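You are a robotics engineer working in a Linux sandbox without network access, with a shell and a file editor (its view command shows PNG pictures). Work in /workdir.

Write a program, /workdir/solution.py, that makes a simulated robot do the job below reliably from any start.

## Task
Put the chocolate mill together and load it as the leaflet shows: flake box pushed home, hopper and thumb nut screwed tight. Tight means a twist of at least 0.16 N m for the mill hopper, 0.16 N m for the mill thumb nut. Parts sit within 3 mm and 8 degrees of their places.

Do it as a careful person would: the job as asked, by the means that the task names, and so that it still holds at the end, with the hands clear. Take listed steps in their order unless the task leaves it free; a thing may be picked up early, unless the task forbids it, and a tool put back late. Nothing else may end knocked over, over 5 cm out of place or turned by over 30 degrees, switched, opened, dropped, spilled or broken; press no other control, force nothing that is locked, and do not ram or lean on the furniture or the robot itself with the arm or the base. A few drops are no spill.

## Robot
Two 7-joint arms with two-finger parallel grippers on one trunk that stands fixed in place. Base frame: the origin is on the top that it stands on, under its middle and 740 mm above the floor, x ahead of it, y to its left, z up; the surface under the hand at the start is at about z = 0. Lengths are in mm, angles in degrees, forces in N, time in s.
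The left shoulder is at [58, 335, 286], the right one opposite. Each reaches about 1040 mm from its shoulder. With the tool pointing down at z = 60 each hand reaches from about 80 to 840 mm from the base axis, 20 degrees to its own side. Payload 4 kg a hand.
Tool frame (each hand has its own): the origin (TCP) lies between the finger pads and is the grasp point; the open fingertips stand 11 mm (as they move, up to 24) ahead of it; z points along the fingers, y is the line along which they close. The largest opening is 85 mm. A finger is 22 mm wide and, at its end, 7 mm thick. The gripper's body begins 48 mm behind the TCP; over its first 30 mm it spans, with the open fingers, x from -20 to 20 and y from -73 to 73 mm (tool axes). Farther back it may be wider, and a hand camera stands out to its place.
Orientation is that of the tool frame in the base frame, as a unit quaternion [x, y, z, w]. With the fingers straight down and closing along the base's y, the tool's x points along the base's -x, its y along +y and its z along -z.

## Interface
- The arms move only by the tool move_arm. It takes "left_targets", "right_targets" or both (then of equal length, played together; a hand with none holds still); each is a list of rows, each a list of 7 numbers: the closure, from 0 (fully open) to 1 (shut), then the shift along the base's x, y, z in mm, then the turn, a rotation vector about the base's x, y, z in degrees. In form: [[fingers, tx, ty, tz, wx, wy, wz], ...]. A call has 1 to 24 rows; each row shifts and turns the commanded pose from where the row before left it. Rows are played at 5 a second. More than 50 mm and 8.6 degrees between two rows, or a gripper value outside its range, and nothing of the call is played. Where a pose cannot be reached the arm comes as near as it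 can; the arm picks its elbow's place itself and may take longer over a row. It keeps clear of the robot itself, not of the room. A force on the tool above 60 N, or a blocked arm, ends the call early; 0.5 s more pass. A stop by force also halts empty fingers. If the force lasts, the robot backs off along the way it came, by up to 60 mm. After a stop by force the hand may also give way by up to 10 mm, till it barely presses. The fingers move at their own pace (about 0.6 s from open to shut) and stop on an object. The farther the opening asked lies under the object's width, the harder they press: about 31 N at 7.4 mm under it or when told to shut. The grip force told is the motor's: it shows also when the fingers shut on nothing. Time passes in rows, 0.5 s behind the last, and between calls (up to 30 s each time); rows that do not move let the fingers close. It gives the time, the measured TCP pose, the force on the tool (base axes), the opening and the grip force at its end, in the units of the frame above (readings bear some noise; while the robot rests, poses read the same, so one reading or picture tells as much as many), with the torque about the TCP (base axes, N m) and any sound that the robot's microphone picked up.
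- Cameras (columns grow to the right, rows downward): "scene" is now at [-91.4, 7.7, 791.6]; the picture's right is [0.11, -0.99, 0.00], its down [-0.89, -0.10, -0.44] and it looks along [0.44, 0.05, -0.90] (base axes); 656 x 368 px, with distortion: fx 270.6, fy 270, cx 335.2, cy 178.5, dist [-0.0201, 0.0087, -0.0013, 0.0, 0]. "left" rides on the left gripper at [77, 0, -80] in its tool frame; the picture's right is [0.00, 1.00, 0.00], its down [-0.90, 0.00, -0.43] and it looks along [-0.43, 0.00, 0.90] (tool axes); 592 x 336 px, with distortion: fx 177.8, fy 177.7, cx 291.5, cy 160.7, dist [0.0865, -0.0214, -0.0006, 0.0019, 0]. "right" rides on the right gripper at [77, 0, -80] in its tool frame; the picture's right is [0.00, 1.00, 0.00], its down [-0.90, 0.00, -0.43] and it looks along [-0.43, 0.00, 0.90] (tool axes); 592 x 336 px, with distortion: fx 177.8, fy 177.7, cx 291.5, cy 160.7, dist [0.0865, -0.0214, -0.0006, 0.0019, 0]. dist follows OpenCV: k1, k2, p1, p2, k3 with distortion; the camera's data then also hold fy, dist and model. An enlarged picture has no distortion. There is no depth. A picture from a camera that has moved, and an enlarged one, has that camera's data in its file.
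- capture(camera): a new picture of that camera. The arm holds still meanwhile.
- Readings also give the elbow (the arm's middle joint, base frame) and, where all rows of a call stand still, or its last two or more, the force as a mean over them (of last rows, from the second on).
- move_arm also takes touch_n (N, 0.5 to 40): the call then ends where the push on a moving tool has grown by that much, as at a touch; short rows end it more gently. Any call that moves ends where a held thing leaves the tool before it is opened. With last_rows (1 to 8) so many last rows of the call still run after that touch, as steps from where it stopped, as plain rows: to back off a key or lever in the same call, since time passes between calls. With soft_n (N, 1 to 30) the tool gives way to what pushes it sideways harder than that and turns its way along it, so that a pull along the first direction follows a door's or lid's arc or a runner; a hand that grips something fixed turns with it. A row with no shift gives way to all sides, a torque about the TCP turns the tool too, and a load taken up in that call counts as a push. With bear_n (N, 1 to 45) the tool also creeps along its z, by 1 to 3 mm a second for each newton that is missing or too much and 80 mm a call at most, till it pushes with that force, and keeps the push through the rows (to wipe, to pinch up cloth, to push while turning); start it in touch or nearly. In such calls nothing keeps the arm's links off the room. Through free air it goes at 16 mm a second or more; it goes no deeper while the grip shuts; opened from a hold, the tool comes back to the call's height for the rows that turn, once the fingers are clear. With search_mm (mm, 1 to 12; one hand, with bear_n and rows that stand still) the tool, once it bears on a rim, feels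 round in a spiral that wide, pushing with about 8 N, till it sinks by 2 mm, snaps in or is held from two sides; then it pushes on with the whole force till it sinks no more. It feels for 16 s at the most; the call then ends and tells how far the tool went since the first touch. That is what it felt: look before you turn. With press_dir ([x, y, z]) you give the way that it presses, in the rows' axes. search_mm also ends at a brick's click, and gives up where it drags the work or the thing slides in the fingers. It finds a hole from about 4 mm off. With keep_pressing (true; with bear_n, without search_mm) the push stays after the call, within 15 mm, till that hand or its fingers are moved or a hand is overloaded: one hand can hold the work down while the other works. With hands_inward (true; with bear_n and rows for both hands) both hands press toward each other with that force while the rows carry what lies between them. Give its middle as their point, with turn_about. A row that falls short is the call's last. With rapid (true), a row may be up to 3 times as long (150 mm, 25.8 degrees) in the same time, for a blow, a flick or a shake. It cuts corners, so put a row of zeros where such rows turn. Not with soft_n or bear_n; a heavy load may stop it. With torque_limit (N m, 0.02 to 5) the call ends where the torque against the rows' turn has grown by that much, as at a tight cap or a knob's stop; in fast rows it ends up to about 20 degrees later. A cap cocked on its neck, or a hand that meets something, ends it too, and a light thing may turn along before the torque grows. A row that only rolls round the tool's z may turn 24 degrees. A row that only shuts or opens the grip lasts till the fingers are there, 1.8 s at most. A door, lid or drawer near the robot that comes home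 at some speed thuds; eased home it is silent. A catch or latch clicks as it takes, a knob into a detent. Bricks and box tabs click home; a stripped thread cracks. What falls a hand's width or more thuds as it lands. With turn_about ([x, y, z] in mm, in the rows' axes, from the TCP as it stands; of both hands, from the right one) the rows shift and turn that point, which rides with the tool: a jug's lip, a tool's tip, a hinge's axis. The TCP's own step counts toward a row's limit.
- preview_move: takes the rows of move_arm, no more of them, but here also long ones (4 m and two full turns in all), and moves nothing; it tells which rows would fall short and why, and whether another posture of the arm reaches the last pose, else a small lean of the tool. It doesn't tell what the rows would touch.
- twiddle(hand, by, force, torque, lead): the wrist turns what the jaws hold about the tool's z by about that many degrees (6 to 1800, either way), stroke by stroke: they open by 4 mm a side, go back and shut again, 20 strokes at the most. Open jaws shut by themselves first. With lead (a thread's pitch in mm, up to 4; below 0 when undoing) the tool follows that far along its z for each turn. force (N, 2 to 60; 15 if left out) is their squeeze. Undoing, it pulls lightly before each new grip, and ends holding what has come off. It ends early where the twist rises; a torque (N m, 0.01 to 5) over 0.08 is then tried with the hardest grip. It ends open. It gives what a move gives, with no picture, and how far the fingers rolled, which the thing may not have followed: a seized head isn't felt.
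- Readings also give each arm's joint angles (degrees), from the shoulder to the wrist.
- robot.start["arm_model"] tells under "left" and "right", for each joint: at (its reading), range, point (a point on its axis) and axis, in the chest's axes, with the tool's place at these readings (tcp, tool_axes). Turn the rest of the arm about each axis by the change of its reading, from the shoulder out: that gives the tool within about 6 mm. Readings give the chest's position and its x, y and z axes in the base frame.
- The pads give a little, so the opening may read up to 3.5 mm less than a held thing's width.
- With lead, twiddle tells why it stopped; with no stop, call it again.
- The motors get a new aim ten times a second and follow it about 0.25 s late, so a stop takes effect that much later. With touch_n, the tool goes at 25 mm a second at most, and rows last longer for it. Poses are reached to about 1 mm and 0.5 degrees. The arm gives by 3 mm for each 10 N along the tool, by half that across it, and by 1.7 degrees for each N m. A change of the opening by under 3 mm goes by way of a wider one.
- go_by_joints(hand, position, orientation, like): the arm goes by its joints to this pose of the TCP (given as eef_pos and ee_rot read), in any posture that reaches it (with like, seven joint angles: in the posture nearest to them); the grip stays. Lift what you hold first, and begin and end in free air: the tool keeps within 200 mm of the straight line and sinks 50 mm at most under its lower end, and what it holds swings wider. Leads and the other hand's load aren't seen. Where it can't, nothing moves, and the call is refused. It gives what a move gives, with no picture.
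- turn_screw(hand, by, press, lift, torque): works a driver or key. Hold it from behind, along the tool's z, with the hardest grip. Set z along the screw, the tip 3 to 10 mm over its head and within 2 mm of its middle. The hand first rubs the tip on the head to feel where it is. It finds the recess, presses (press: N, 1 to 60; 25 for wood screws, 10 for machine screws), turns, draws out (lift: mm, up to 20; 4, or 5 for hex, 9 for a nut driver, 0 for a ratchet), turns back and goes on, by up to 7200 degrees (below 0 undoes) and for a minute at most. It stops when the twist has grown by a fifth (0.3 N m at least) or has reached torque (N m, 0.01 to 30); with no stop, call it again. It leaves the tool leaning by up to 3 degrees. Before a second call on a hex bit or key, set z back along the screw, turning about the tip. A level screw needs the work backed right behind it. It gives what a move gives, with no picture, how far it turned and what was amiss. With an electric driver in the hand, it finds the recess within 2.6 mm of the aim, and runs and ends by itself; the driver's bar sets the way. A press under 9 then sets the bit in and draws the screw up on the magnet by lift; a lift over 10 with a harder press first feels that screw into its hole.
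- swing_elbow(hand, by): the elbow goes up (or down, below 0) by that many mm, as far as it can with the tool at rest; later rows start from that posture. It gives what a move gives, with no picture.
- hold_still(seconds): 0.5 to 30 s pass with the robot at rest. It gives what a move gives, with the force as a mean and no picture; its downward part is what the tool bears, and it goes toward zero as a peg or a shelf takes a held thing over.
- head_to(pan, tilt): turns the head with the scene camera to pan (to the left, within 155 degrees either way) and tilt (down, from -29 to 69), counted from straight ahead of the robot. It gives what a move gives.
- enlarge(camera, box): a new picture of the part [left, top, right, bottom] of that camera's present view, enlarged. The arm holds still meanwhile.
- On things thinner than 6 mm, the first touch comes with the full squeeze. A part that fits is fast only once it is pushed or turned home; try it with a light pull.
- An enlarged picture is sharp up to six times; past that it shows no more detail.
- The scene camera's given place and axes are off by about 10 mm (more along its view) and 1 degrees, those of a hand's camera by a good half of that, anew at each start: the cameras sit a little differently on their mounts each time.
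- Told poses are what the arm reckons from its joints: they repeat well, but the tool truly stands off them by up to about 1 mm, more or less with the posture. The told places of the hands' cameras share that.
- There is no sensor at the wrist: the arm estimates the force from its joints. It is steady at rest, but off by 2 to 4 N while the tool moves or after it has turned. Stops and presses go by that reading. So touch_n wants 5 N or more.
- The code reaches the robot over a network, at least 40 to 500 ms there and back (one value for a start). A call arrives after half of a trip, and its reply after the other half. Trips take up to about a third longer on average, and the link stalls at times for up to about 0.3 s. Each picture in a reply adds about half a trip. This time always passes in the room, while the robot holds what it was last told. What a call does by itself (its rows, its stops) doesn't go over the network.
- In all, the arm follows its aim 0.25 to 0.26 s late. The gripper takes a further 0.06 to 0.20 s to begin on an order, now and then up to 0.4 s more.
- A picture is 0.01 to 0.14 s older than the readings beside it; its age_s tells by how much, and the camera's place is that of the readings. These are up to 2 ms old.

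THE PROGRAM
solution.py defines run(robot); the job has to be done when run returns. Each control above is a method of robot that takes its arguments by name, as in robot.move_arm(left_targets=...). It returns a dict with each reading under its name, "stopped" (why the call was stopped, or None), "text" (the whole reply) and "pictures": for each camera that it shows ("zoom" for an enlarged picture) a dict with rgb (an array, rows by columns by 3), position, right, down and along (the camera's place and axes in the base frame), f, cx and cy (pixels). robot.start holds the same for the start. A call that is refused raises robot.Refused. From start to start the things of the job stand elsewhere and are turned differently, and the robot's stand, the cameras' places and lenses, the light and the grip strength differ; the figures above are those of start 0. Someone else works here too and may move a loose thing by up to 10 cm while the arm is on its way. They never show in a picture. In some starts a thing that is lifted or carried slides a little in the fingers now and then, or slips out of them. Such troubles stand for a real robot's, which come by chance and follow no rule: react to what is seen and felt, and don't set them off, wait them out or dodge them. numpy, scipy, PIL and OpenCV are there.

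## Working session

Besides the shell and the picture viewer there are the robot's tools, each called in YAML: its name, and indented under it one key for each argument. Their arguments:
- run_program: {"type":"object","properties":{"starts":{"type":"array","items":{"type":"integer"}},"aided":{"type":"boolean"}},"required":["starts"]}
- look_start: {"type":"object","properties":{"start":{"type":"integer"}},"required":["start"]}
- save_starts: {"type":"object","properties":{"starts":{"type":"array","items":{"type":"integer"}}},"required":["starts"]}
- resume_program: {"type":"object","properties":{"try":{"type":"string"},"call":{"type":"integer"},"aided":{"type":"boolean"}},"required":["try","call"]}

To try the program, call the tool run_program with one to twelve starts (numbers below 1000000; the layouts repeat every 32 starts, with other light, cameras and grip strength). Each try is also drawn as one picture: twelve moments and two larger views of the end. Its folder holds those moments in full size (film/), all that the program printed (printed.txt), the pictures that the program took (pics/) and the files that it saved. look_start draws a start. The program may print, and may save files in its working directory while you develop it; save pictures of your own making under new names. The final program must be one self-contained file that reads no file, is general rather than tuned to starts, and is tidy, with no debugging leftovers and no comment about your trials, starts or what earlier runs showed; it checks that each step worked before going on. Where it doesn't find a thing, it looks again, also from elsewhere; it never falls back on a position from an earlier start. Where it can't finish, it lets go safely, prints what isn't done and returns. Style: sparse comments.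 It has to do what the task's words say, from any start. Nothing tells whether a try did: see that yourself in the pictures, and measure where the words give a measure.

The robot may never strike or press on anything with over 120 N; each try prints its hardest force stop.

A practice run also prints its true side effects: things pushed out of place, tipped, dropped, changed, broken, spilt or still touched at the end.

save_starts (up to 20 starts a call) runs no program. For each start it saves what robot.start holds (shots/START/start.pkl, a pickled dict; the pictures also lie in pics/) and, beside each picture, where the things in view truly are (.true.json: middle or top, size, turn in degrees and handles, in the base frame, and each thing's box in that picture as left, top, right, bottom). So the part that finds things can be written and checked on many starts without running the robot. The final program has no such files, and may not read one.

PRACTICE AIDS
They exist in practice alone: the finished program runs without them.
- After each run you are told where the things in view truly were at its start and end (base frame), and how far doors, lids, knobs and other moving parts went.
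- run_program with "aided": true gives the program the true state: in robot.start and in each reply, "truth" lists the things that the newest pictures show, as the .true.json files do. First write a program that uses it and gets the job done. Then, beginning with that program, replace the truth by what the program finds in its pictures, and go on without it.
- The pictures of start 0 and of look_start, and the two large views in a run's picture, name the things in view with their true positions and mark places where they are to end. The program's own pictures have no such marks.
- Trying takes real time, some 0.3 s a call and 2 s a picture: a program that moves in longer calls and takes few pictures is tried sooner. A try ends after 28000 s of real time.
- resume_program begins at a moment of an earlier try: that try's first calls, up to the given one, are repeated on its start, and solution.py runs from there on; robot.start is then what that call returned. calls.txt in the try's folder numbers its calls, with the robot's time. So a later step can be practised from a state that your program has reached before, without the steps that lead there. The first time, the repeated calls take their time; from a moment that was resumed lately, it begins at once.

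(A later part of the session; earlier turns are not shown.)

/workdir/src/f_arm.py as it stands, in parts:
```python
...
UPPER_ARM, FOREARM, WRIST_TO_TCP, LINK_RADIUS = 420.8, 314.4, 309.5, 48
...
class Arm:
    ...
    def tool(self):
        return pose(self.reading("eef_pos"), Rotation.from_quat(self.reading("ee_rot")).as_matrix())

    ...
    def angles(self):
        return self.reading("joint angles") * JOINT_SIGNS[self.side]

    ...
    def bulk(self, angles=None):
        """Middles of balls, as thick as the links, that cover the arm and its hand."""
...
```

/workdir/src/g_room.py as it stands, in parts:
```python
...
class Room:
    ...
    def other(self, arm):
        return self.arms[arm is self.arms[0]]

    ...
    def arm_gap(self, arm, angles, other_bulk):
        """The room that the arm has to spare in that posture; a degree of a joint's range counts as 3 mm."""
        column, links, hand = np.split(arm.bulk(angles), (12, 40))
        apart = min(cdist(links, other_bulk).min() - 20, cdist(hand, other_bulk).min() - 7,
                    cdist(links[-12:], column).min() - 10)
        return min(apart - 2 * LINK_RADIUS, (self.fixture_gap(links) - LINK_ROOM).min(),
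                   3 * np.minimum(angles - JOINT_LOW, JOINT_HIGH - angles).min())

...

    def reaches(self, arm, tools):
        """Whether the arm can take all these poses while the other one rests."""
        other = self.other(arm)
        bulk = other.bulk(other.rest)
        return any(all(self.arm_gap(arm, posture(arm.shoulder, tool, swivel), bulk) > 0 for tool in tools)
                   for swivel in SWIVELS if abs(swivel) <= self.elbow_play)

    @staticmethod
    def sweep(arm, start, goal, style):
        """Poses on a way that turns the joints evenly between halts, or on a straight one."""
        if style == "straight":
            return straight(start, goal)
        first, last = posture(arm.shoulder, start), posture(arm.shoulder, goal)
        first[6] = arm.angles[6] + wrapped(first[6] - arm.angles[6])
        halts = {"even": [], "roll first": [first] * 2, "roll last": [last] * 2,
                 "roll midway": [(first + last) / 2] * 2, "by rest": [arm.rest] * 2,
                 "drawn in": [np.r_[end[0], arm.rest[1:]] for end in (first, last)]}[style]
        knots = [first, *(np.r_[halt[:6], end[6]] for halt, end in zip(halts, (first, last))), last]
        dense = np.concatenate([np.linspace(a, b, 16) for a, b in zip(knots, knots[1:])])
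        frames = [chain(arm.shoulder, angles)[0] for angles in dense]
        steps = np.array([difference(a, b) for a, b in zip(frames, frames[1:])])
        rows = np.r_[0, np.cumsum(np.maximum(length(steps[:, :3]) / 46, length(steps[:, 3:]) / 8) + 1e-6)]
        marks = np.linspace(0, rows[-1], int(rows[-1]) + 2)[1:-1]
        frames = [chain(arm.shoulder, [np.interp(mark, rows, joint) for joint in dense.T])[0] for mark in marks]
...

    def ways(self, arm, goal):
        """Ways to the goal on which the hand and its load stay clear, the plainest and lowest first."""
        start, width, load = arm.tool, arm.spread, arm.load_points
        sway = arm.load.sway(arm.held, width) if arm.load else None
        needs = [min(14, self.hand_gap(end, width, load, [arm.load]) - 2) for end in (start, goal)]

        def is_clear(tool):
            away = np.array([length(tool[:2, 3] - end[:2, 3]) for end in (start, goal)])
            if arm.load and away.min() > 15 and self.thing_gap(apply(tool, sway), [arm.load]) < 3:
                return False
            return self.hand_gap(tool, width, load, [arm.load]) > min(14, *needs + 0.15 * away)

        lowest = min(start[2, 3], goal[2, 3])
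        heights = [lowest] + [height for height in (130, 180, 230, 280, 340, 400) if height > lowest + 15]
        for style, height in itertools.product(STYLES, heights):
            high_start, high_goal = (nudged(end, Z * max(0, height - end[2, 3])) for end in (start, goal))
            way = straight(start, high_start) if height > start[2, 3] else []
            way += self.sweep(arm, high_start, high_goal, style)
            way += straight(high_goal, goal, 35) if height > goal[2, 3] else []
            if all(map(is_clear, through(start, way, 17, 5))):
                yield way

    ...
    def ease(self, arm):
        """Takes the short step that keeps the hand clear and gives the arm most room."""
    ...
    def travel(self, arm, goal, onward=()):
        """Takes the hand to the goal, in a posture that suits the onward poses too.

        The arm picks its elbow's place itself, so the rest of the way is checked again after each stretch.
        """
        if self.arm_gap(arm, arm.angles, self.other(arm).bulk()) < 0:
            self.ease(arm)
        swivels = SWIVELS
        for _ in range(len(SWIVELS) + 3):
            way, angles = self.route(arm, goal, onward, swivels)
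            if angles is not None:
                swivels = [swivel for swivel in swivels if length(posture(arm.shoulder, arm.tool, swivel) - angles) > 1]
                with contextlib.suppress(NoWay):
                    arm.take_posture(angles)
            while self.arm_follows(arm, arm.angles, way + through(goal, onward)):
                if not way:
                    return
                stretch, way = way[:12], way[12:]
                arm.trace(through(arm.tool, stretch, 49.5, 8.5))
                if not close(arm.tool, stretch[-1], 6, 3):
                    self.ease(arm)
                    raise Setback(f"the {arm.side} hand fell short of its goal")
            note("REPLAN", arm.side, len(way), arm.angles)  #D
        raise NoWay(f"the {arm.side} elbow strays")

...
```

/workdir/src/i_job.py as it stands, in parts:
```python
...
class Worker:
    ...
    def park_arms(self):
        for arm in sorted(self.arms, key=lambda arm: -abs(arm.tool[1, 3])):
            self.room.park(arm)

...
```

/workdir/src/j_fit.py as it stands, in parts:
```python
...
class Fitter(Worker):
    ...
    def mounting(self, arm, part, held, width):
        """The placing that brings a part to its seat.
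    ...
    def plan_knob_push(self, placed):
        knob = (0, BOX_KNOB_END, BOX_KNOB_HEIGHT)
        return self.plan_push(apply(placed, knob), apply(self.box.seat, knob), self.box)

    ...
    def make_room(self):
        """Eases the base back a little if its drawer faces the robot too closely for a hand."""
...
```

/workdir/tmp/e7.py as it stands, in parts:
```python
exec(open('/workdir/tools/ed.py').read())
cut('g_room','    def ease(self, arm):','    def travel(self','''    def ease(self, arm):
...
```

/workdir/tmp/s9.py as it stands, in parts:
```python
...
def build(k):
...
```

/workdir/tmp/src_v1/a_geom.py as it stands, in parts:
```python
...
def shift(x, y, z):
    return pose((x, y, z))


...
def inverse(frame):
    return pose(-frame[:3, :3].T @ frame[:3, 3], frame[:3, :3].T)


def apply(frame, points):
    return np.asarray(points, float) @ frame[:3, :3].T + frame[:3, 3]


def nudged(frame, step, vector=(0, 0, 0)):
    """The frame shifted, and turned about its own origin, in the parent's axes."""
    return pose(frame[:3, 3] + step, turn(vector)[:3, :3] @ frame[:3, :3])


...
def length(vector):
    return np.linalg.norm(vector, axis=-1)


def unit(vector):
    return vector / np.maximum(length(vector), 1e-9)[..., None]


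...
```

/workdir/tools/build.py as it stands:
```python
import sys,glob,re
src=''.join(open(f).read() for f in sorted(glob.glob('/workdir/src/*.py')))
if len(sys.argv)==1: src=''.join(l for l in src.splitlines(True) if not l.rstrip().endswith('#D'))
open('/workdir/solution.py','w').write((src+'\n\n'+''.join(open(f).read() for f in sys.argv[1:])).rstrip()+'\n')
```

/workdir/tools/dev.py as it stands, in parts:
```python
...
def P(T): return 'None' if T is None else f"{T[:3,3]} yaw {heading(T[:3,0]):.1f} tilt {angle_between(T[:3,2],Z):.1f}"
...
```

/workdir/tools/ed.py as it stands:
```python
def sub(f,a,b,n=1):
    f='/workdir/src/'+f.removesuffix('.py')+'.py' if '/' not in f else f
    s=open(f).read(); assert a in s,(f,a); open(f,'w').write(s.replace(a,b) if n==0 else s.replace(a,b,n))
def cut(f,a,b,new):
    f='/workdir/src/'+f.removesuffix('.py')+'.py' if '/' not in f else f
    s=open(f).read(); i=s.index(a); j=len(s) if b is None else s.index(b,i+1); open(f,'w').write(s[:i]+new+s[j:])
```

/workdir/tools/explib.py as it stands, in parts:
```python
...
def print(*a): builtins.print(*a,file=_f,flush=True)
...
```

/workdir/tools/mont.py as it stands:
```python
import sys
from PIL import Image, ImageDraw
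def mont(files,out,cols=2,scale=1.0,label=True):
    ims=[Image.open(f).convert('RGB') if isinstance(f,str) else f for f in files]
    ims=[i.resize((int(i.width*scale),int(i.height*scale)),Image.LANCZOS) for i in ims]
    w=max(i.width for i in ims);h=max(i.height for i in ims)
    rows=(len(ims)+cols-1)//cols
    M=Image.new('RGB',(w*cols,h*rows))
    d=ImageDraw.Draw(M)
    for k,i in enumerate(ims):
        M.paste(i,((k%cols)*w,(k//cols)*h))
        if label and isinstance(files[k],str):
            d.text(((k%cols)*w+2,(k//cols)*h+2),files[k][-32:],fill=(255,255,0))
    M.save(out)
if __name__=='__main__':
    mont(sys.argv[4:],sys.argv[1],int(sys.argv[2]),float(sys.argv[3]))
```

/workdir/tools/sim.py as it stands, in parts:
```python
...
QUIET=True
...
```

```bash
cd /workdir && cat src/f_arm.py; cat tmp/s10.py; cat tools/dev.py
```

```text
# ---------------------------------------------------------------- arms

UPPER_ARM, FOREARM, WRIST_TO_TCP, LINK_RADIUS = 420.8, 314.4, 309.5, 48
TOUCH = 7
JOINT_LOW = np.array([-170, -120, -170, 15, -170, 10, -171])
JOINT_HIGH = np.array([170, 120, 170, 143, 170, 115, 171])
JOINT_SIGNS = {"left": np.array([-1, 1, 1, 1, 1, 1, 1]), "right": np.array([1, 1, -1, 1, -1, 1, -1])}


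class Setback(Exception):
    """A step went wrong and may be tried again; blame is how much that counts against the arm and grip."""

    blame = 1


class Mishap(Setback):
    """A thing has slipped or been moved."""

    blame = 0.4


class NoWay(Setback):
    """No clear way leads to a pose."""


def chain(shoulder, angles):
    """The tool's pose, and each joint's place and axis."""
    frame, places, axes = pose(shoulder), [], []
    for axis, angle, link in zip((Z, Y, Z, Y, Z, Y, Z), angles, (0, 0, UPPER_ARM, 0, FOREARM, 0, WRIST_TO_TCP)):
        places.append(frame[:3, 3])
        axes.append(frame[:3, :3] @ axis)
        frame = frame @ turn(axis * angle) @ shift(0, 0, link)
    return frame * (-1, -1, 1, 1), np.array(places), np.array(axes)


def posture(shoulder, tool, swivel=0):
    """Joint angles for a tool pose, the elbow swivelled so far from straight up."""
    wrist = apply(tool, -Z * WRIST_TO_TCP) - shoulder
    span, line = np.clip(length(wrist), 120, UPPER_ARM + FOREARM - 0.01), unit(wrist)
    up = apply(turn(line * swivel), unit(Z - line * line[2]))
    along = (UPPER_ARM ** 2 - FOREARM ** 2 + span ** 2) / (2 * span)
    upper = unit(line * along + up * np.sqrt(UPPER_ARM ** 2 - along ** 2))
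    hinge = np.cross(up, line)
    rest = np.stack([np.cross(hinge, upper), hinge, upper], 1)
    first = min((ball_angles(rest, sign) for sign in (1, -1)), key=lambda angles: abs(angles[2]))
    bend = angle_between(upper, line * span - upper * UPPER_ARM)
    rest = (rest @ turn(Y * bend)[:3, :3]).T @ tool[:3, :3] * (-1, -1, 1)
    return np.r_[first, bend, ball_angles(rest, 1)]


def ball_angles(rotation, sign):
    """Turns about z, y and z that make up a rotation."""
    first, second = heading(sign * rotation[:, 2]), sign * angle_between(Z, rotation[:, 2])
    return first, second, heading((turn(Z * first) @ turn(Y * second))[:3, :3].T @ rotation[:, 0])


def follow(shoulder, angles, tool):
    """The joints after a short step to that pose, with the least joint motion."""
    for _ in range(2):
        frame, places, axes = chain(shoulder, angles)
        slopes = np.c_[np.radians(np.cross(axes, frame[:3, 3] - places)), axes].T
        angles = angles + np.linalg.pinv(slopes) @ difference(frame, tool)
    return angles


def straight(start, end, step=45.0, angle=8.0):
    """Poses along the straight way, without the first."""
    change = difference(start, end)
    count = int(max(length(change[:3]) / step, length(change[3:]) / angle)) + 1
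    return [nudged(start, change[:3] * k / count, change[3:] * k / count) for k in range(1, count + 1)]


def through(start, goals, step=45.0, angle=8.0):
    return [frame for a, b in zip([start, *goals], goals) for frame in straight(a, b, step, angle)]


class Arm:
    """One arm with its hand and camera; load is the part that it holds, at held in the tool's frame."""

    def __init__(self, robot, side, readings):
        self.robot, self.side, self.readings = robot, side, readings
        self.shoulder = np.r_[robot.start["arm_model"][side]["point"][0][:2], robot.start["chest position"][2]]
        self.mount, self.opening, self.rest, self.wood = MOUNT, 85.0, None, None
        self.load, self.held, self.firm = None, None, False

    def reading(self, name):
        return np.array(self.readings[f"{self.side}_{name}"], float)

    @property
    def tool(self):
        return pose(self.reading("eef_pos"), Rotation.from_quat(self.reading("ee_rot")).as_matrix())

    @property
    def angles(self):
        return self.reading("joint angles") * JOINT_SIGNS[self.side]

    @property
    def width(self):
        return float(self.reading("grip_width"))

    @property
    def spread(self):
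        """The widest that the fingers will stand during the next move."""
        return self.width if self.load else max(self.width, self.opening)

    @property
    def load_points(self):
        return apply(self.held, self.load.shape.skin[::5]) if self.load else None

    @property
    def twist(self):
        return float(self.reading("moment")[2])

    def call(self, control, **arguments):
        try:
            reply = getattr(self.robot, control)(**arguments)
        except self.robot.Refused as refusal:
            raise NoWay(f"{control} was refused: {refusal}") from refusal
        self.readings.update(reply)
        if self.load:
            self.load.frame = self.tool @ self.held
            if self.width < 4 or "left the tool" in (reply["stopped"] or ""):
                self.load.lose()
                self.load, self.opening = None, 85.0
                raise Mishap("it slipped out of the fingers")
        return reply

    def play(self, changes, **options):
        """Plays shifts and turns as rows; tells whether a touch that was asked for ended them."""
        rows = [[float(np.clip(1 - self.opening / 85, 0, 1)), *map(float, change)] for change in changes]
        for first in range(0, len(rows), 24):
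            stopped = self.call("move_arm", **{f"{self.side}_targets": rows[first:first + 24]}, **options)["stopped"]
            if stopped and not options:
                raise Setback(f"the {self.side} arm was stopped: {stopped}")
            if stopped:
                return True
        return False

    def trace(self, frames, **options):
        return self.play([difference(a, b) for a, b in zip([self.tool, *frames], frames)], **options)

    def go(self, goal, step, **options):
        return self.trace(straight(self.tool, goal, step), **options)

    def feel(self, goal, step=5.0):
        """Goes slowly and stops at a touch, if a second try bears it out; gives the mm still to go."""
        left = np.inf
        for _ in range(5):
            self.go(goal, step, touch_n=TOUCH)
            before, left = left, length(goal[:3, 3] - self.tool[:3, 3])
            if left < 2.5 or left > before - 2:
                break
        return left

    def home_in(self, goal):
        """Makes up for what the arm has fallen short of the goal."""
        for _ in range(2):
            error = goal[:3, 3] - self.tool[:3, 3]
            if length(error * (1, 1, 0.5)) > 0.55:
                self.play([np.r_[0.7 * error, 0, 0, 0]])

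    def set_opening(self, opening):
        self.opening = min(opening, 85.0)
        self.play([np.zeros(6)])

    def take_posture(self, angles):
        tool = self.tool
        self.call("go_by_joints", hand=self.side, position=tool[:3, 3].tolist(),
                  orientation=Rotation.from_matrix(tool[:3, :3]).as_quat().tolist(),
                  like=(angles * JOINT_SIGNS[self.side]).tolist())

    def links(self, angles):
        """Points along the middle of the arm, from its foot to the gripper."""
        tool, places, _ = chain(self.shoulder, angles)
        knots = [self.shoulder * (1, 1, 0), places[0], places[3], places[5], apply(tool, -Z * 160)]
        return np.concatenate([np.linspace(a, b, 10) for a, b in zip(knots, knots[1:])])

    def bulk(self, angles=None):
        """Middles of balls, as thick as the links, that cover the arm and its hand."""
        angles = self.angles if angles is None else angles
        hand = [(0, -35, -20), (0, 35, -20), (0, -35, -70), (0, 35, -70), (0, 0, -115), (-30, 0, -165),
                (70, -18, -95), (70, 18, -95)]
        return np.concatenate([self.links(angles), apply(chain(self.shoulder, angles)[0], hand)])


__name__='x'; exec(open('/workdir/tmp/s9.py').read())
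sim,w=build(int(sys.argv[1])); room=w.room; QUIET=False; print([round(x[1]) for x in room.walls])
old=room.route; fails=[0]
def route(arm,goal,onward,sw):
    t=time.time()
    try: return old(arm,goal,onward,sw)
    except NoWay:
        bulk=room.other(arm).bulk()
        print('NOWAY',round(time.time()-t),arm.side,P(arm.tool),'->',P(goal),arm.angles,'gap',room.arm_gap(arm,arm.angles,bulk),[round(room.arm_gap(arm,posture(arm.shoulder,goal,s),bulk)) for s in SWIVELS],flush=True)
        for way in itertools.islice(room.ways(arm,goal),3):
            q=arm.angles
            for i,f in enumerate(way):
                q=follow(arm.shoulder,q,f)
                if room.arm_gap(arm,q,bulk)<0: print('    ',len(way),i,why(room,arm,q,bulk)); break
        print('    hand gaps',[round(room.hand_gap(T,arm.spread,arm.load_points,[arm.load])) for T in (arm.tool,goal)],posture(arm.shoulder,goal),'ways',len(list(room.ways(arm,goal))))
        fails[0]+=1
        if fails[0]>=int(sys.argv[2]): os._exit(0)
        raise
room.route=route
print(play(sim,w))
import pickle as _pk, time as _time, traceback as _tb
_out=[]; _log=[]; _state={'clock':0,'truth':{}}
np.set_printoptions(precision=2,suppress=True,linewidth=200)
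def note(*a): _out.append(f"{_state['clock']:6.1f} "+' '.join(f'{v:.2f}' if isinstance(v,float) else str(v) for v in a))
def P(T): return 'None' if T is None else f"{T[:3,3]} yaw {heading(T[:3,0]):.1f} tilt {angle_between(T[:3,2],Z):.1f}"
def keep(tag,thing,view,**k):
    _log.append(dict(kind='keep',tag=tag,name=thing.name,frame=thing.frame,cam=view.frame,wood=view.wood,pic=_state['pic'],call=_state['call'],**k))
class Rec:
    def __init__(s,r): s.r=r; s.start=r.start; s.Refused=r.Refused; s.n=0; _log.append(dict(kind='start',reply=r.start))
    def __getattr__(s,name):
        def f(**k):
            s.n+=1; t=_time.time()
            try: r=getattr(s.r,name)(**k)
            except s.Refused as e: note('   #',s.n,name,'REFUSED',e); _log.append(dict(kind='refused',name=name,args=k,text=str(e))); raise
            _state['clock']=r.get('clock',_state['clock']); _state['call']=s.n
            if r.get('pictures'): _state['pic']=len(_log)
            _log.append(dict(kind='call',n=s.n,name=name,args=k,reply=r,real=_time.time()-t))
            h=k.get('hand') or ('left' if 'left_targets' in k else 'right' if 'right_targets' in k else None)
            if h:
                ex=[l[:110] for l in r['text'].split('\n') if not l.startswith(('clock','left_','right_','chest','head','left joints','right joints','truth'))]
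                o={a:b for a,b in k.items() if a not in('left_targets','right_targets','hand','position','orientation','like')}
                note('   #',s.n,name[:4],h[0],len(k.get(h+'_targets',[])),o or '',r[h+'_eef_pos'],'F',r[h+'_wrist_force'],'Mz',r[h+'_moment'][2],'w',r[h+'_grip_width'],r[h+'_grasp_force'],'J',np.round(r[h+'_joint angles']).astype(int).tolist(),ex or '')
            return r
        return f
_run=run
def run(robot):
    t=_time.time(); c=_time.process_time()
    try: _run(Rec(robot))
    except Exception: note(_tb.format_exc()); print(_tb.format_exc()[-700:])
    finally:
        print('real',round(_time.time()-t),'cpu',round(_time.process_time()-c),'began',_time.strftime('%H:%M:%S',_time.gmtime(t)))
        open('out.txt','w').write('\n'.join(_out)+'\n'); _pk.dump(_log,open('log.pkl','wb'))
```

```bash
cd /workdir && cat tmp/s9.py; cat tmp/s1.py | head -120; OMP_NUM_THREADS=1 timeout 500 python3 -u tmp/s10.py 106 2 2>&1 | tail -30
```

```text
exec(open('/workdir/tools/sim.py').read())
import signal
o={};[o.update(pickle.load(open(f'/workdir/tmp/w3_{k}.pkl','rb'))) for k in (0,1)]
med={l:np.median([v for n in o if n%32==l for v in o[n]],0) for l in range(32)}
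class Late(BaseException): pass
def alarm(*a): raise Late
signal.signal(signal.SIGALRM,alarm)
def build(k):
    rng=np.random.default_rng(k); l=k%32; sim,w=scene(1024+l); room=w.room
    a,lf,_=turn(Z*(med[l][0]+rng.normal(0,.4)))[:3,:3].T
    room.walls=[(n,m+rng.normal(0,7)) for n,m in zip((-lf,lf,a),med[l][1:4])]
    room.walls[1]=lf,max(room.walls[1][1],room.arms[0].shoulder@lf+110)
    room.leaflet[:2,3]=med[l][4:6]
    for arm in w.arms: arm.rest=room.resting_posture(arm)
    for p in rng.choice(w.parts,3,replace=False):
        for _ in range(200):
            xy=p.middle[:2]+apply(turn(Z*rng.uniform(0,360)),X*rng.uniform(40,100))[:2]
            F=rest_on(room,p,xy,pose(rotation=p.frame[:3,:3])); pts=apply(F,p.shape.skin[::5])
            if room.on_table(pts,10).all() and room.thing_gap(pts,[p])>15 and room.fixture_gap(pts).min()>30 and min(length(pts[:,:2]-a.shoulder[:2]).min() for a in w.arms)>80:
                p.frame=F; break
    return sim,w
if __name__=='__main__':
  for k in map(int,sys.argv[1:]):
    t=time.time(); sim,w=build(k); signal.alarm(120)
    try: print(k,k%32,[x for x in play(sim,w) if not x.endswith('0: stage')],sim.rows,round(time.time()-t),flush=True)
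    except Late: p=next(p for p in w.parts if not p.fitted); print(k,k%32,'LATE',p.name,P(p.frame),sim.ev[:6],flush=True)
exec(open('/workdir/tools/sim.py').read())
for n in map(int,sys.argv[1:]):
    t=time.time(); sim,w=scene(n); print(n,play(sim,w),sim.rows,round(time.time()-t),flush=True)
[377, 806, 646]
GRIP flake box right 57 -1.10 [247.41 362.66  33.55] yaw -6.0 tilt 180.0
NOWAY 3 right [247.41 362.66  92.63] yaw -6.0 tilt 180.0 -> [113.5  176.02 128.95] yaw 168.0 tilt 180.0 [ 72.98  73.6   14.53  17.38 -13.93  89.55  83.28] gap 7.147125708490705 [-35, 14, -85, 19, -119, 19, -114]
     36 0 fix 22 other 74 self 547 q [ 74.  75.  14.   6. -14.  99.  82.]
     38 0 fix 21 other 74 self 547 q [ 74.  75.  14.   5. -14. 100.  82.]
     39 0 fix 22 other 74 self 547 q [ 74.  75.  14.   6. -14.  99.  82.]
    hand gaps [40, 26] [ 83.96  37.03  -0.    88.63  -0.    54.34 -84.04] ways 13
NOWAY 3 right [247.41 362.66  92.63] yaw -6.0 tilt 180.0 -> [113.5  176.02 128.95] yaw 168.0 tilt 180.0 [ 72.98  73.6   14.53  17.38 -13.93  89.55  83.28] gap 7.147125708490705 [-35, 14, -85, 19, -119, 19, -114]
     36 0 fix 22 other 74 self 547 q [ 74.  75.  14.   6. -14.  99.  82.]
     38 0 fix 21 other 74 self 547 q [ 74.  75.  14.   5. -14. 100.  82.]
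     39 0 fix 22 other 74 self 547 q [ 74.  75.  14.   6. -14.  99.  82.]
    hand gaps [40, 26] [ 83.96  37.03  -0.    88.63  -0.    54.34 -84.04] ways 13
```

```bash
cd /workdir && cat > tmp/e8.py <<'E'
exec(open('/workdir/tools/ed.py').read())
sub('g_room',"""        if self.arm_gap(arm, arm.angles, self.other(arm).bulk()) < 0:
            self.ease(arm)
""","""        stretched = arm.load and arm.angles[3] < 30
        if stretched or self.arm_gap(arm, arm.angles, self.other(arm).bulk()) < 0:
            self.ease(arm)
""")
E
python3 tmp/e8.py; cat tools/sim.py; (OMP_NUM_THREADS=1 timeout 300 python3 -u tmp/s10.py 106 2 2>&1 | tail -12) & (OMP_NUM_THREADS=1 timeout 300 python3 -u tmp/s10.py 119 2 2>&1 | tail -22); wait
```

```text
# kinematic stand-in for testing the planner
exec(open('/workdir/tools/lib.py').read())
QUIET=True
class Sim:
    class Refused(Exception): pass
    def __init__(s,st): s.start=st; s.r=dict(st); s.rows=0; s.gbj=0
    def put(s,arm,q):
        T=chain(arm.shoulder,q)[0]; h=arm.side
        s.r.update({h+'_eef_pos':T[:3,3],h+'_ee_rot':Rotation.from_matrix(T[:3,:3]).as_quat(),h+'_joint angles':q*JOINT_SIGNS[h],'stopped':None,'text':''})
    def move_arm(s,left_targets=None,right_targets=None,**k):
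        arm=s.w.arms[left_targets is None]; rows=left_targets or right_targets; T=arm.tool; q=arm.angles
        for r in rows:
            assert length(np.array(r[1:4]))<=50 and length(np.array(r[4:]))<=8.6,r
            T=nudged(T,r[1:4],r[4:]); q=follow(arm.shoulder,q,T); s.rows+=1
            if not ((q>JOINT_LOW-4)&(q<JOINT_HIGH+3)).all(): s.ev.append('RANGE')
        s.put(arm,q); w=85*(1-rows[-1][0])
        if w<1:
            if arm.load: w=arm.width
            elif len(s.w.using)==2 and len(rows)==1 and not any(rows[0][1:]): w=s.w.using[1].width
        s.r[arm.side+'_grip_width']=w
        return dict(s.r)
    def capture(s,camera): return s.start
    def go_by_joints(s,hand,position,orientation,like):
        arm=s.w.arms[hand=='right']; s.put(arm,np.array(like)*JOINT_SIGNS[hand]); s.gbj+=1; return dict(s.r)
def rest_on(room,th,xy,R):
    c=R@pose(-th.shape.middle); p=apply(pose((*xy,0))@c,th.shape.skin)
    return pose((*xy,(room.ground(p)-p[:,2]).max()))@c
_plans={}
def scene(n,rng=None,fallen=0):
    st=shot(n)[0]; tr=pickle.load(open('/workdir/tmp/layouts.pkl','rb'))[n%32]; sim=Sim(st); w=sim.w=Fitter(sim); room=w.room; sim.ev=[]
    if n not in _plans: w.eyes.map_table(); _plans[n]=room.walls,room.leaflet
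    room.walls,room.leaflet=_plans[n]
    room.boards=[shift(*t['centre'][:2],0)@turn(Z*t['yaw']) for k,t in tr.items() if 'board' in k]
    for a in w.arms: sim.put(a,follow(a.shoulder,a.angles,a.tool)); a.readings.update(sim.r); a.rest=room.resting_posture(a)
    for th in room.things:
        t=tr.get(TRUE[th.name]) or truth_at(load('006_start7'))[TRUE[th.name]]
        R=turn(Z*(t['yaw'] if rng is None else rng.uniform(0,360)))
        if th.rests and fallen and rng.random()<fallen: R=R@th.rests[rng.integers(len(th.rests))]
        th.frame=rest_on(room,th,t['centre'][:2],R)
    w.base.frame=grounded(w.base.frame)
    for f in ('inspect','measure','measure_base'): setattr(w.eyes,f,lambda *a:None)
    w.eyes.check_load=lambda *a:None
    def lf(things):
        for t in things: t.frame=t._old
    for t in room.things:
        def lose(t=t): t._old=t.frame; t.frame,t.last_seen=None,None
        t.lose=lose
    w.look_for=lf; w.screw_tight=lambda arm,part: w.let_go(arm)
    def cs(arm,part,*a):
        spin=turn(Z*heading((inverse(w.base.frame)@part.frame)[:3,0])); part.fitted=True; part.seat=part.seat@spin; part.frame=w.base.frame@part.seat
        if hasattr(w,'look_down') and not w.look_down(arm,part): sim.ev.append('NOLOOK')
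    w.check_seat=cs
    old=w.put_down
    def pd(arm,pl):
        p=arm.load; old(arm,pl); up=p.frame[2,:3]; tilt=angle_between(up,Z)
        def tgt(r): return r[2,:3] if p.period==360 else unit(np.r_[unit(up[:2])*length(r[2,:2]),r[2,2]])
        u=Z if tilt<(75 if p.name in('grating disc','crank') else 48) else min((tgt(r) for r in p.rests),key=lambda u:angle_between(u,up))
        wu=p.frame[:3,:3]@u; R=turn(unit(np.cross(wu,Z))*angle_between(wu,Z))@pose(rotation=p.frame[:3,:3])
        p.frame=rest_on(room,p,p.middle[:2],R); sim.ev.append(f'stage{tilt:.0f}' if tilt>1 else 'stage')
    w.put_down=pd
    return sim,w
def play(sim,w,only=None):
    out=[]; w.park_arms(); B=w.base.frame
    try:
        if only in (None,'flake box'): w.make_room()
    except Setback as e: out.append('ROOM '+str(e))
    if B is not w.base.frame: out.append('made room')
    for p in w.parts:
        sim.ev=[]; w.using,w.blame,w.room.elbow_play=[],collections.Counter(),15; t=time.time(); F=p.frame
        try:
            for _ in range(10 if only in(None,p.name) else 0):
                try: w.advance(p)
                except Setback as e: sim.ev.append(str(e)[-22:]); w.blame.update(dict.fromkeys(w.using,e.blame)); w.room.elbow_play=30
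                if p.fitted or sum('get at' in e for e in sim.ev)>1: break
        except KeyError: pass
        if not p.fitted:
            if only in(None,p.name): sim.ev.append('FAIL '+P(F))
            p.fitted=True; p.frame=w.base.frame@p.seat
            for a in w.arms: a.load=None
        if time.time()-t>15: sim.ev.append(f'{time.time()-t:.0f}s')
        if sim.ev: out.append(f"{p.name.split()[-1]}{angle_between(F[:3,2],Z):.0f}: {', '.join(k+('x%d'%len(g) if len(g)>1 else '') for k,g in ((k,list(g)) for k,g in itertools.groupby(sim.ev)))}")
    return out
def why(room,arm,q,bulk):
    l=arm.links(q)[12:]
    return f"fix {room.fixture_gap(l).min()-70:.0f} other {cdist(l,bulk).min()-116:.0f} self {cdist(l[-12:],arm.links(q)[:12]).min()-106:.0f} q {q.round()}"

def restore(run):
    S=pickle.load(open(f'/workdir/tmp/state_{run}.pkl','rb')); sim,w=scene(0); room=w.room
    for a,(rest,mount,op,ld,held) in zip(w.arms,S['arms']):
        a.shoulder=Arm(Fake(S['start']),a.side,{}).shoulder; a.rest,a.mount,a.opening,a.held=rest,mount,op,held; a.load=next((t for t in room.things if t.name==ld),None)
    sim.r.update(S['readings']); w.arms[0].readings.update(S['readings']); room.walls,room.leaflet,room.boards=S['walls'],S['leaflet'],S['boards']
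    for t,(f,fitted,seat) in zip(room.things,S['things']): t.frame,t.fitted,t.seat=f,fitted,seat
    sim.truth=S['truth']; return sim,w
[377, 806, 646]
GRIP flake box right 57 -1.10 [247.41 362.66  33.55] yaw -6.0 tilt 180.0
NOWAY 4 right [272.41 337.66  92.63] yaw -6.0 tilt 180.0 -> [113.5  176.02 128.95] yaw 168.0 tilt 180.0 [ 69.05  68.07  14.77  30.28 -13.8   82.54  82.49] gap 26.55693919324611 [-35, 14, -85, 19, -119, 19, -114]
     32 2 fix 27 other 105 self 548 q [ 72.  72.  14.  -0. -14. 108.  78.]
     36 2 fix 17 other 92 self 523 q [ 76.  84.  13. -31. -16. 126.  74.]
     38 1 fix 31 other 103 self 542 q [ 71.  68.  15.  14. -14.  98.  80.]
    hand gaps [40, 26] [ 83.96  37.03  -0.    88.63  -0.    54.34 -84.04] ways 18
NOWAY 4 right [272.41 337.66  92.63] yaw -6.0 tilt 180.0 -> [113.5  176.02 128.95] yaw 168.0 tilt 180.0 [ 69.05  68.07  14.77  30.28 -13.8   82.54  82.49] gap 26.55693919324611 [-35, 14, -85, 19, -119, 19, -114]
     32 2 fix 27 other 105 self 548 q [ 72.  72.  14.  -0. -14. 108.  78.]
     36 2 fix 17 other 92 self 523 q [ 76.  84.  13. -31. -16. 126.  74.]
     38 1 fix 31 other 103 self 542 q [ 71.  68.  15.  14. -14.  98.  80.]
    hand gaps [40, 26] [ 83.96  37.03  -0.    88.63  -0.    54.34 -84.04] ways 18
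[640, 552, 701]
GRIP flake box left 57 0.30 [270.61 282.34  40.12] yaw -52.0 tilt 165.0
GRIP flake box left 57 -0.70 [531.25 320.    32.55] yaw 0.0 tilt 180.0
GRIP flake box left 57 -0.70 [531.25 320.    32.55] yaw 0.0 tilt 180.0
```

```bash
cd /workdir && cat > tmp/e9.py <<'E'
exec(open('/workdir/tools/ed.py').read())
sub('g_room',"""        stretched = arm.load and arm.angles[3] < 30
        if stretched or self.arm_gap(arm, arm.angles, self.other(arm).bulk()) < 0:
""","""        if self.arm_gap(arm, arm.angles, self.other(arm).bulk()) < 0:
""")
sub('g_room',"""    def ways(self, arm, goal):
""",'''    @staticmethod
    def raised(arm, tool, height):
        """The pose lifted to that height, and drawn in if the arm would run out of reach."""
        high = nudged(tool, Z * max(0, height - tool[2, 3]))
        before, after = (apply(frame, -Z * WRIST_TO_TCP) - arm.shoulder for frame in (tool, high))
        return nudged(high, unit(after) * min(0, max(length(before), UPPER_ARM + FOREARM - 15) - length(after)))

    def ways(self, arm, goal):
''')
sub('g_room',"(nudged(end, Z * max(0, height - end[2, 3])) for end in (start, goal))","(self.raised(arm, end, height) for end in (start, goal))")
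E
python3 tmp/e9.py; cat > tmp/s11.py <<'E'
import faulthandler; faulthandler.dump_traceback_later(60,repeat=True)
exec(open('/workdir/tmp/s10.py').read())
E
(OMP_NUM_THREADS=1 timeout 300 python3 -u tmp/s10.py 106 2 2>&1 | tail -12) & (OMP_NUM_THREADS=1 timeout 200 python3 -u tmp/s11.py 119 2 2>&1 | tail -72); wait; head -20 tools/lib.py
```

```text
LOWERED chocolate wheel [-0. -0. -0.]
GRIP press plate left 14.40 -0.55 [ 146.  -171.    72.9] yaw -54.0 tilt 180.0
LINE UP press plate [0. 0. 0. 0. 0. 0.] held [ 0.   0.  65.1] 0.00
LOWERED press plate [ 0. -0. -2.]
GRIP crank left 22 -0.50 [395.09 -53.43  49.12] yaw -117.0 tilt 180.0
GRIP crank right 26 -0.45 [ 423.12 -146.65   26.37] yaw 30.0 tilt 180.0
LINE UP crank [0. 0. 0. 0. 0. 0.] held [ 3.   -0.   26.57] 0.00
LOWERED crank [ 0.  0. -2.]
GRIP thumb nut right 30 -0.60 [274.65 -62.94  36.75] yaw 49.0 tilt 180.0
LINE UP thumb nut [0. 0. 0. 0. 0. 0.] held [ 0.   -0.   28.75] 0.00
LOWERED thumb nut [ 0.  0. -2.]
['hopper0: stage', 'crank0: stage']
[640, 552, 701]
Timeout (0:01:00)!
Thread 0x00007fecb4d38780 (most recent call first):
  File "/workdir/src/f_arm.py", line 43 in posture
  File "/workdir/src/g_room.py", line 98 in <genexpr>
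  File "/workdir/src/g_room.py", line 98 in <genexpr>
  File "/workdir/src/g_room.py", line 98 in reaches
  File "/workdir/src/i_job.py", line 169 in usable
  File "/workdir/src/i_job.py", line 286 in placing
  File "/workdir/src/i_job.py", line 153 in plan_grip
  File "/workdir/src/i_job.py", line 182 in take
  File "/workdir/src/i_job.py", line 334 in rearrange
  File "/workdir/src/j_fit.py", line 267 in <genexpr>
  File "/workdir/src/j_fit.py", line 267 in advance
  File "<string>", line 72 in play
  File "<string>", line 20 in <module>
  File "/workdir/tmp/s11.py", line 2 in <module>
GRIP flake box left 57 0.30 [270.61 282.34  40.12] yaw -52.0 tilt 165.0
Timeout (0:01:00)!
Thread 0x00007fecb4d38780 (most recent call first):
  File "/workdir/src/g_room.py", line 60 in ground
  File "/workdir/src/g_room.py", line 85 in hand_gap
  File "/workdir/src/i_job.py", line 170 in <genexpr>
  File "/workdir/src/i_job.py", line 170 in usable
  File "/workdir/src/j_fit.py", line 30 in mounting
  File "/workdir/src/i_job.py", line 153 in plan_grip
  File "/workdir/src/i_job.py", line 270 in is_useful
  File "/workdir/src/i_job.py", line 287 in placing
  File "/workdir/src/i_job.py", line 153 in plan_grip
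  File "/workdir/src/i_job.py", line 182 in take
  File "/workdir/src/i_job.py", line 334 in rearrange
  File "/workdir/src/j_fit.py", line 267 in <genexpr>
  File "/workdir/src/j_fit.py", line 267 in advance
  File "<string>", line 72 in play
  File "<string>", line 20 in <module>
  File "/workdir/tmp/s11.py", line 2 in <module>
GRIP flake box left 57 -0.70 [531.25 320.    32.55] yaw 0.0 tilt 180.0
Timeout (0:01:00)!
Thread 0x00007fecb4d38780 (most recent call first):
  File "/workdir/src/a_geom.py", line ??? in pose
  <invalid frame>
import pickle,sys,glob,json,time,os
sys.path.insert(0,'/workdir/tools')
from mont import *
for _f in sorted(glob.glob('/workdir/src/*.py')): exec(compile(open(_f).read(),_f,'exec'))
np.set_printoptions(precision=2,suppress=True,linewidth=170)
def draw(view,items,k=1,col=(0,255,255),d0=0.4):
    im=cv2.resize(view.rgb,None,fx=k,fy=k,interpolation=cv2.INTER_CUBIC)
    for sh,T in items:
        p,d=sh.edges(apply(inverse(T),view.frame[:3,3]))
        ok=view.covers(apply(T,p)); p,d=p[ok],d[ok]
        a=(view.project(apply(T,p-d0*d))+0.5)*k-0.5;b=(view.project(apply(T,p+d0*d))+0.5)*k-0.5
        for u,v in zip(a,b): cv2.line(im,tuple((u*16).astype(int).tolist()),tuple((v*16).astype(int).tolist()),col,1,cv2.LINE_AA,4)
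    return Image.fromarray(im)
def shot(s):
    st=pickle.load(open(f'/workdir/shots/{s}/start.pkl','rb')); d={}
    for f in glob.glob(f'/workdir/shots/{s}/pics/*.true.json'):
        for t in json.load(open(f))['things']: d[t['name']]=t
    return st,d
TRUE={'base':'chocolate mill base','flake box':'mill flake box','grating disc':'grating disc','hopper':'mill hopper','chocolate wheel':'white chocolate wheel','press plate':'mill press plate','crank':'mill crank','thumb nut':'mill thumb nut'}
def true_frame(th,t): return pose(t['centre'])@turn(Z*t['yaw'])@pose(-th.shape.middle)
```

```bash
cd /workdir && cat > tmp/s12.py <<'E'
__name__='x'; exec(open('/workdir/tmp/s9.py').read())
sim,w=build(119); room=w.room; QUIET=False
for t in room.things: print(t.name,P(t.frame),apply(inverse(w.base.frame),t.middle))
w.park_arms()
def can(): return [(a.side,g.drawback) for g in w.box.grips for a in w.arms if any(w.mounting(a,w.box,inverse(g.frame),g.width))], bool(w.plan_knob_push(shift(0,-w.box.slack,0)@w.box.seat))
print(can()); w.make_room(); print(P(w.base.frame)); print(can())
for t in w.parts[1:]:
    f=t.frame; t.frame=None; print(t.name,can()); t.frame=f
E
OMP_NUM_THREADS=1 timeout 300 python3 -u tmp/s12.py; grep -n "PASSAGE" src/*
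```

```text
base [317.72 -48.87   0.  ] yaw 82.0 tilt 0.0 [  0.  -22.5  76.5]
flake box [280.93 269.13   8.  ] yaw -142.0 tilt 0.0 [317.6   88.78  25.5 ]
grating disc [218.02  46.72   0.  ] yaw 180.0 tilt 0.0 [ 80.78 112.03   8.7 ]
hopper [391.  264.    7.6] yaw 0.0 tilt 0.0 [320.02 -29.02  31.55]
chocolate wheel [ 170. -102.    0.] yaw -140.0 tilt 0.0 [-73.17 138.89  12.68]
press plate [ 251.62 -430.84    7.8 ] yaw -79.0 tilt 0.0 [-387.45   12.29   33.28]
crank [ 341.46 -457.52   -0.2 ] yaw -153.0 tilt 0.0 [-418.4   -56.06   21.4 ]
thumb nut [ 264.19 -174.3     0.  ] yaw -1.0 tilt 0.0 [-131.66   35.55    7.58]
([], True)
[317.72 -48.87   0.  ] yaw 82.0 tilt 0.0
([], True)
grating disc ([], True)
hopper ([], True)
chocolate wheel ([], True)
press plate ([], True)
crank ([], True)
thumb nut ([], True)
src/c_parts.py:201:PASSAGE = Shape(block(-34, 34, -156, -45, DECK - 1, 80, spacing=30), block(-55, 55, -145, -45, 26, 80, spacing=30))
src/i_job.py:245:        gaps += [room.fixture_gap(spots) - 30, PASSAGE.depth(apply(inverse(self.base.frame), spots + Z * 30))]
src/j_fit.py:233:                and PASSAGE.depth(apply(inverse(self.base.frame) @ part.frame, part.shape.skin)).min() < 0]
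```

```bash
cd /workdir; cat tools/moved.py; for p in 030 031 032 033 034 035; do python3 tools/moved.py $p 2>&1 | tail -20; done
```

```text
import sys,glob,pickle,numpy as np
for d in sorted(sum((glob.glob(f'/workdir/runs/{a}*') for a in sys.argv[1:]),[])):
    try: L=[e for e in pickle.load(open(d+'/log.pkl','rb')) if e['kind'] in('call','start')]
    except Exception: continue
    last={}; near={}; rd={}; s=''
    for e in L:
        r=e['reply']; rd.update(r)
        for n,c in last.items():
            for h in('left','right'):
                if np.linalg.norm(np.array(rd[h+'_eef_pos'])-c)<75 and rd[h+'_grasp_force']>5: near[n]=True
        for t in r.get('truth') or []:
            c=np.array(t.get('centre') or t.get('top')); n=t['name']
            if n in last and np.linalg.norm(c-last[n])>8 and not near.get(n):
                s+=f"  t{rd['clock']:.0f} {n.split()[-1]} {(c-last[n]).astype(int)} hand {min(np.linalg.norm(np.array(rd[h+'_eef_pos'])-last[n]) for h in('left','right')):.0f};"
            last[n]=c; near[n]=any(np.linalg.norm(np.array(rd[h+'_eef_pos'])-c)<75 and rd[h+'_grasp_force']>5 for h in('left','right'))
    print(d[-12:],s)
34_start1067 
34_start1073 
34_start2007 
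34_start2010   t303 wheel [-30   7   0] hand 64;
34_start2011 
34_start2013   t192 hopper [  1 -11   0] hand 65;  t192 hopper [  3 -16   0] hand 67;  t196 hopper [  7 -36   0] hand 65;
/034_start26 
/034_start27   t371 plate [15 -5  0] hand 90;  t371 plate [ 32 -12   0] hand 91;  t376 plate [ 38 -14   0] hand 552;
/034_start29 
/034_start30 
/034_start31 
s/034_start7   t326 disc [22 -7  0] hand 73;  t326 disc [ 35 -11   0] hand 73;  t330 disc [ 37 -12   0] hand 149;
35_start1073 
35_start2000 
35_start2002 
35_start2006 
35_start2008   t316 plate [-14 -28   0] hand 88;  t316 plate [ -6 -14   0] hand 93;  t318 plate [ -6 -12   0] hand 157;
35_start2009   t181 disc [ 10 -29  -4] hand 73;
35_start2012 
35_start2014   t677 nut [ -9 -17 -19] hand 103;
35_start2015 
35_start2023 
35_start2025 
/035_start30 
```

```bash
cd /workdir && (OMP_NUM_THREADS=1 timeout 570 python3 -u tmp/s1.py $(seq 1024 1039) > tmp/o1.txt 2>&1 &  OMP_NUM_THREADS=1 timeout 570 python3 -u tmp/s1.py $(seq 1040 1055) > tmp/o2.txt 2>&1; wait); cat tmp/o1.txt tmp/o2.txt; python3 tools/build.py tools/dev.py; python3 -m py_compile solution.py
```

```text
1024 ['hopper0: stage', 'wheel0: stage'] 799 10
1025 ['crank0: stage'] 805 9
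1026 ['plate0: stage'] 684 8
1027 [] 652 6
1028 ['disc0: stage'] 881 22
1029 ['plate0: stage'] 773 10
1030 ['crank0: stage'] 698 9
1031 ['disc0: stage', 'hopper0: stage', 'plate0: stage', 'nut0: stage'] 1029 23
1032 ['wheel0: stage'] 854 11
1033 ['made room', 'plate0: stage', 'crank0: stage'] 981 17
1034 ['hopper0: stage', 'crank0: stage'] 867 20
1035 [] 636 6
1036 [] 675 6
1037 ['plate0: stage'] 725 9
1038 ['plate0: stage', 'crank0: stage'] 889 13
1039 ['disc0: stage'] 793 7
1040 ['disc0: arm finds no clear way', 'crank0: stage'] 772 18
1041 [] 618 6
1042 ['made room'] 691 7
1043 [] 656 6
1044 ['hopper0: stage'] 735 10
1045 ['hopper0: stage', 'crank0: stage'] 809 12
1046 ['crank0: stage'] 785 8
1047 ['plate0: stage', 'crank0: stage'] 804 13
1048 ['made room'] 653 6
1049 ['box0: stage'] 799 9
1050 ['plate0: stage', 'crank0: stage'] 837 12
1051 [] 718 6
1052 [] 620 5
1053 ['hopper0: stage'] 839 10
1054 ['box0: stage', 'crank0: stage'] 969 14
1055 ['wheel0: stage', 'plate0: stage', 'nut0: stage'] 993 16
```

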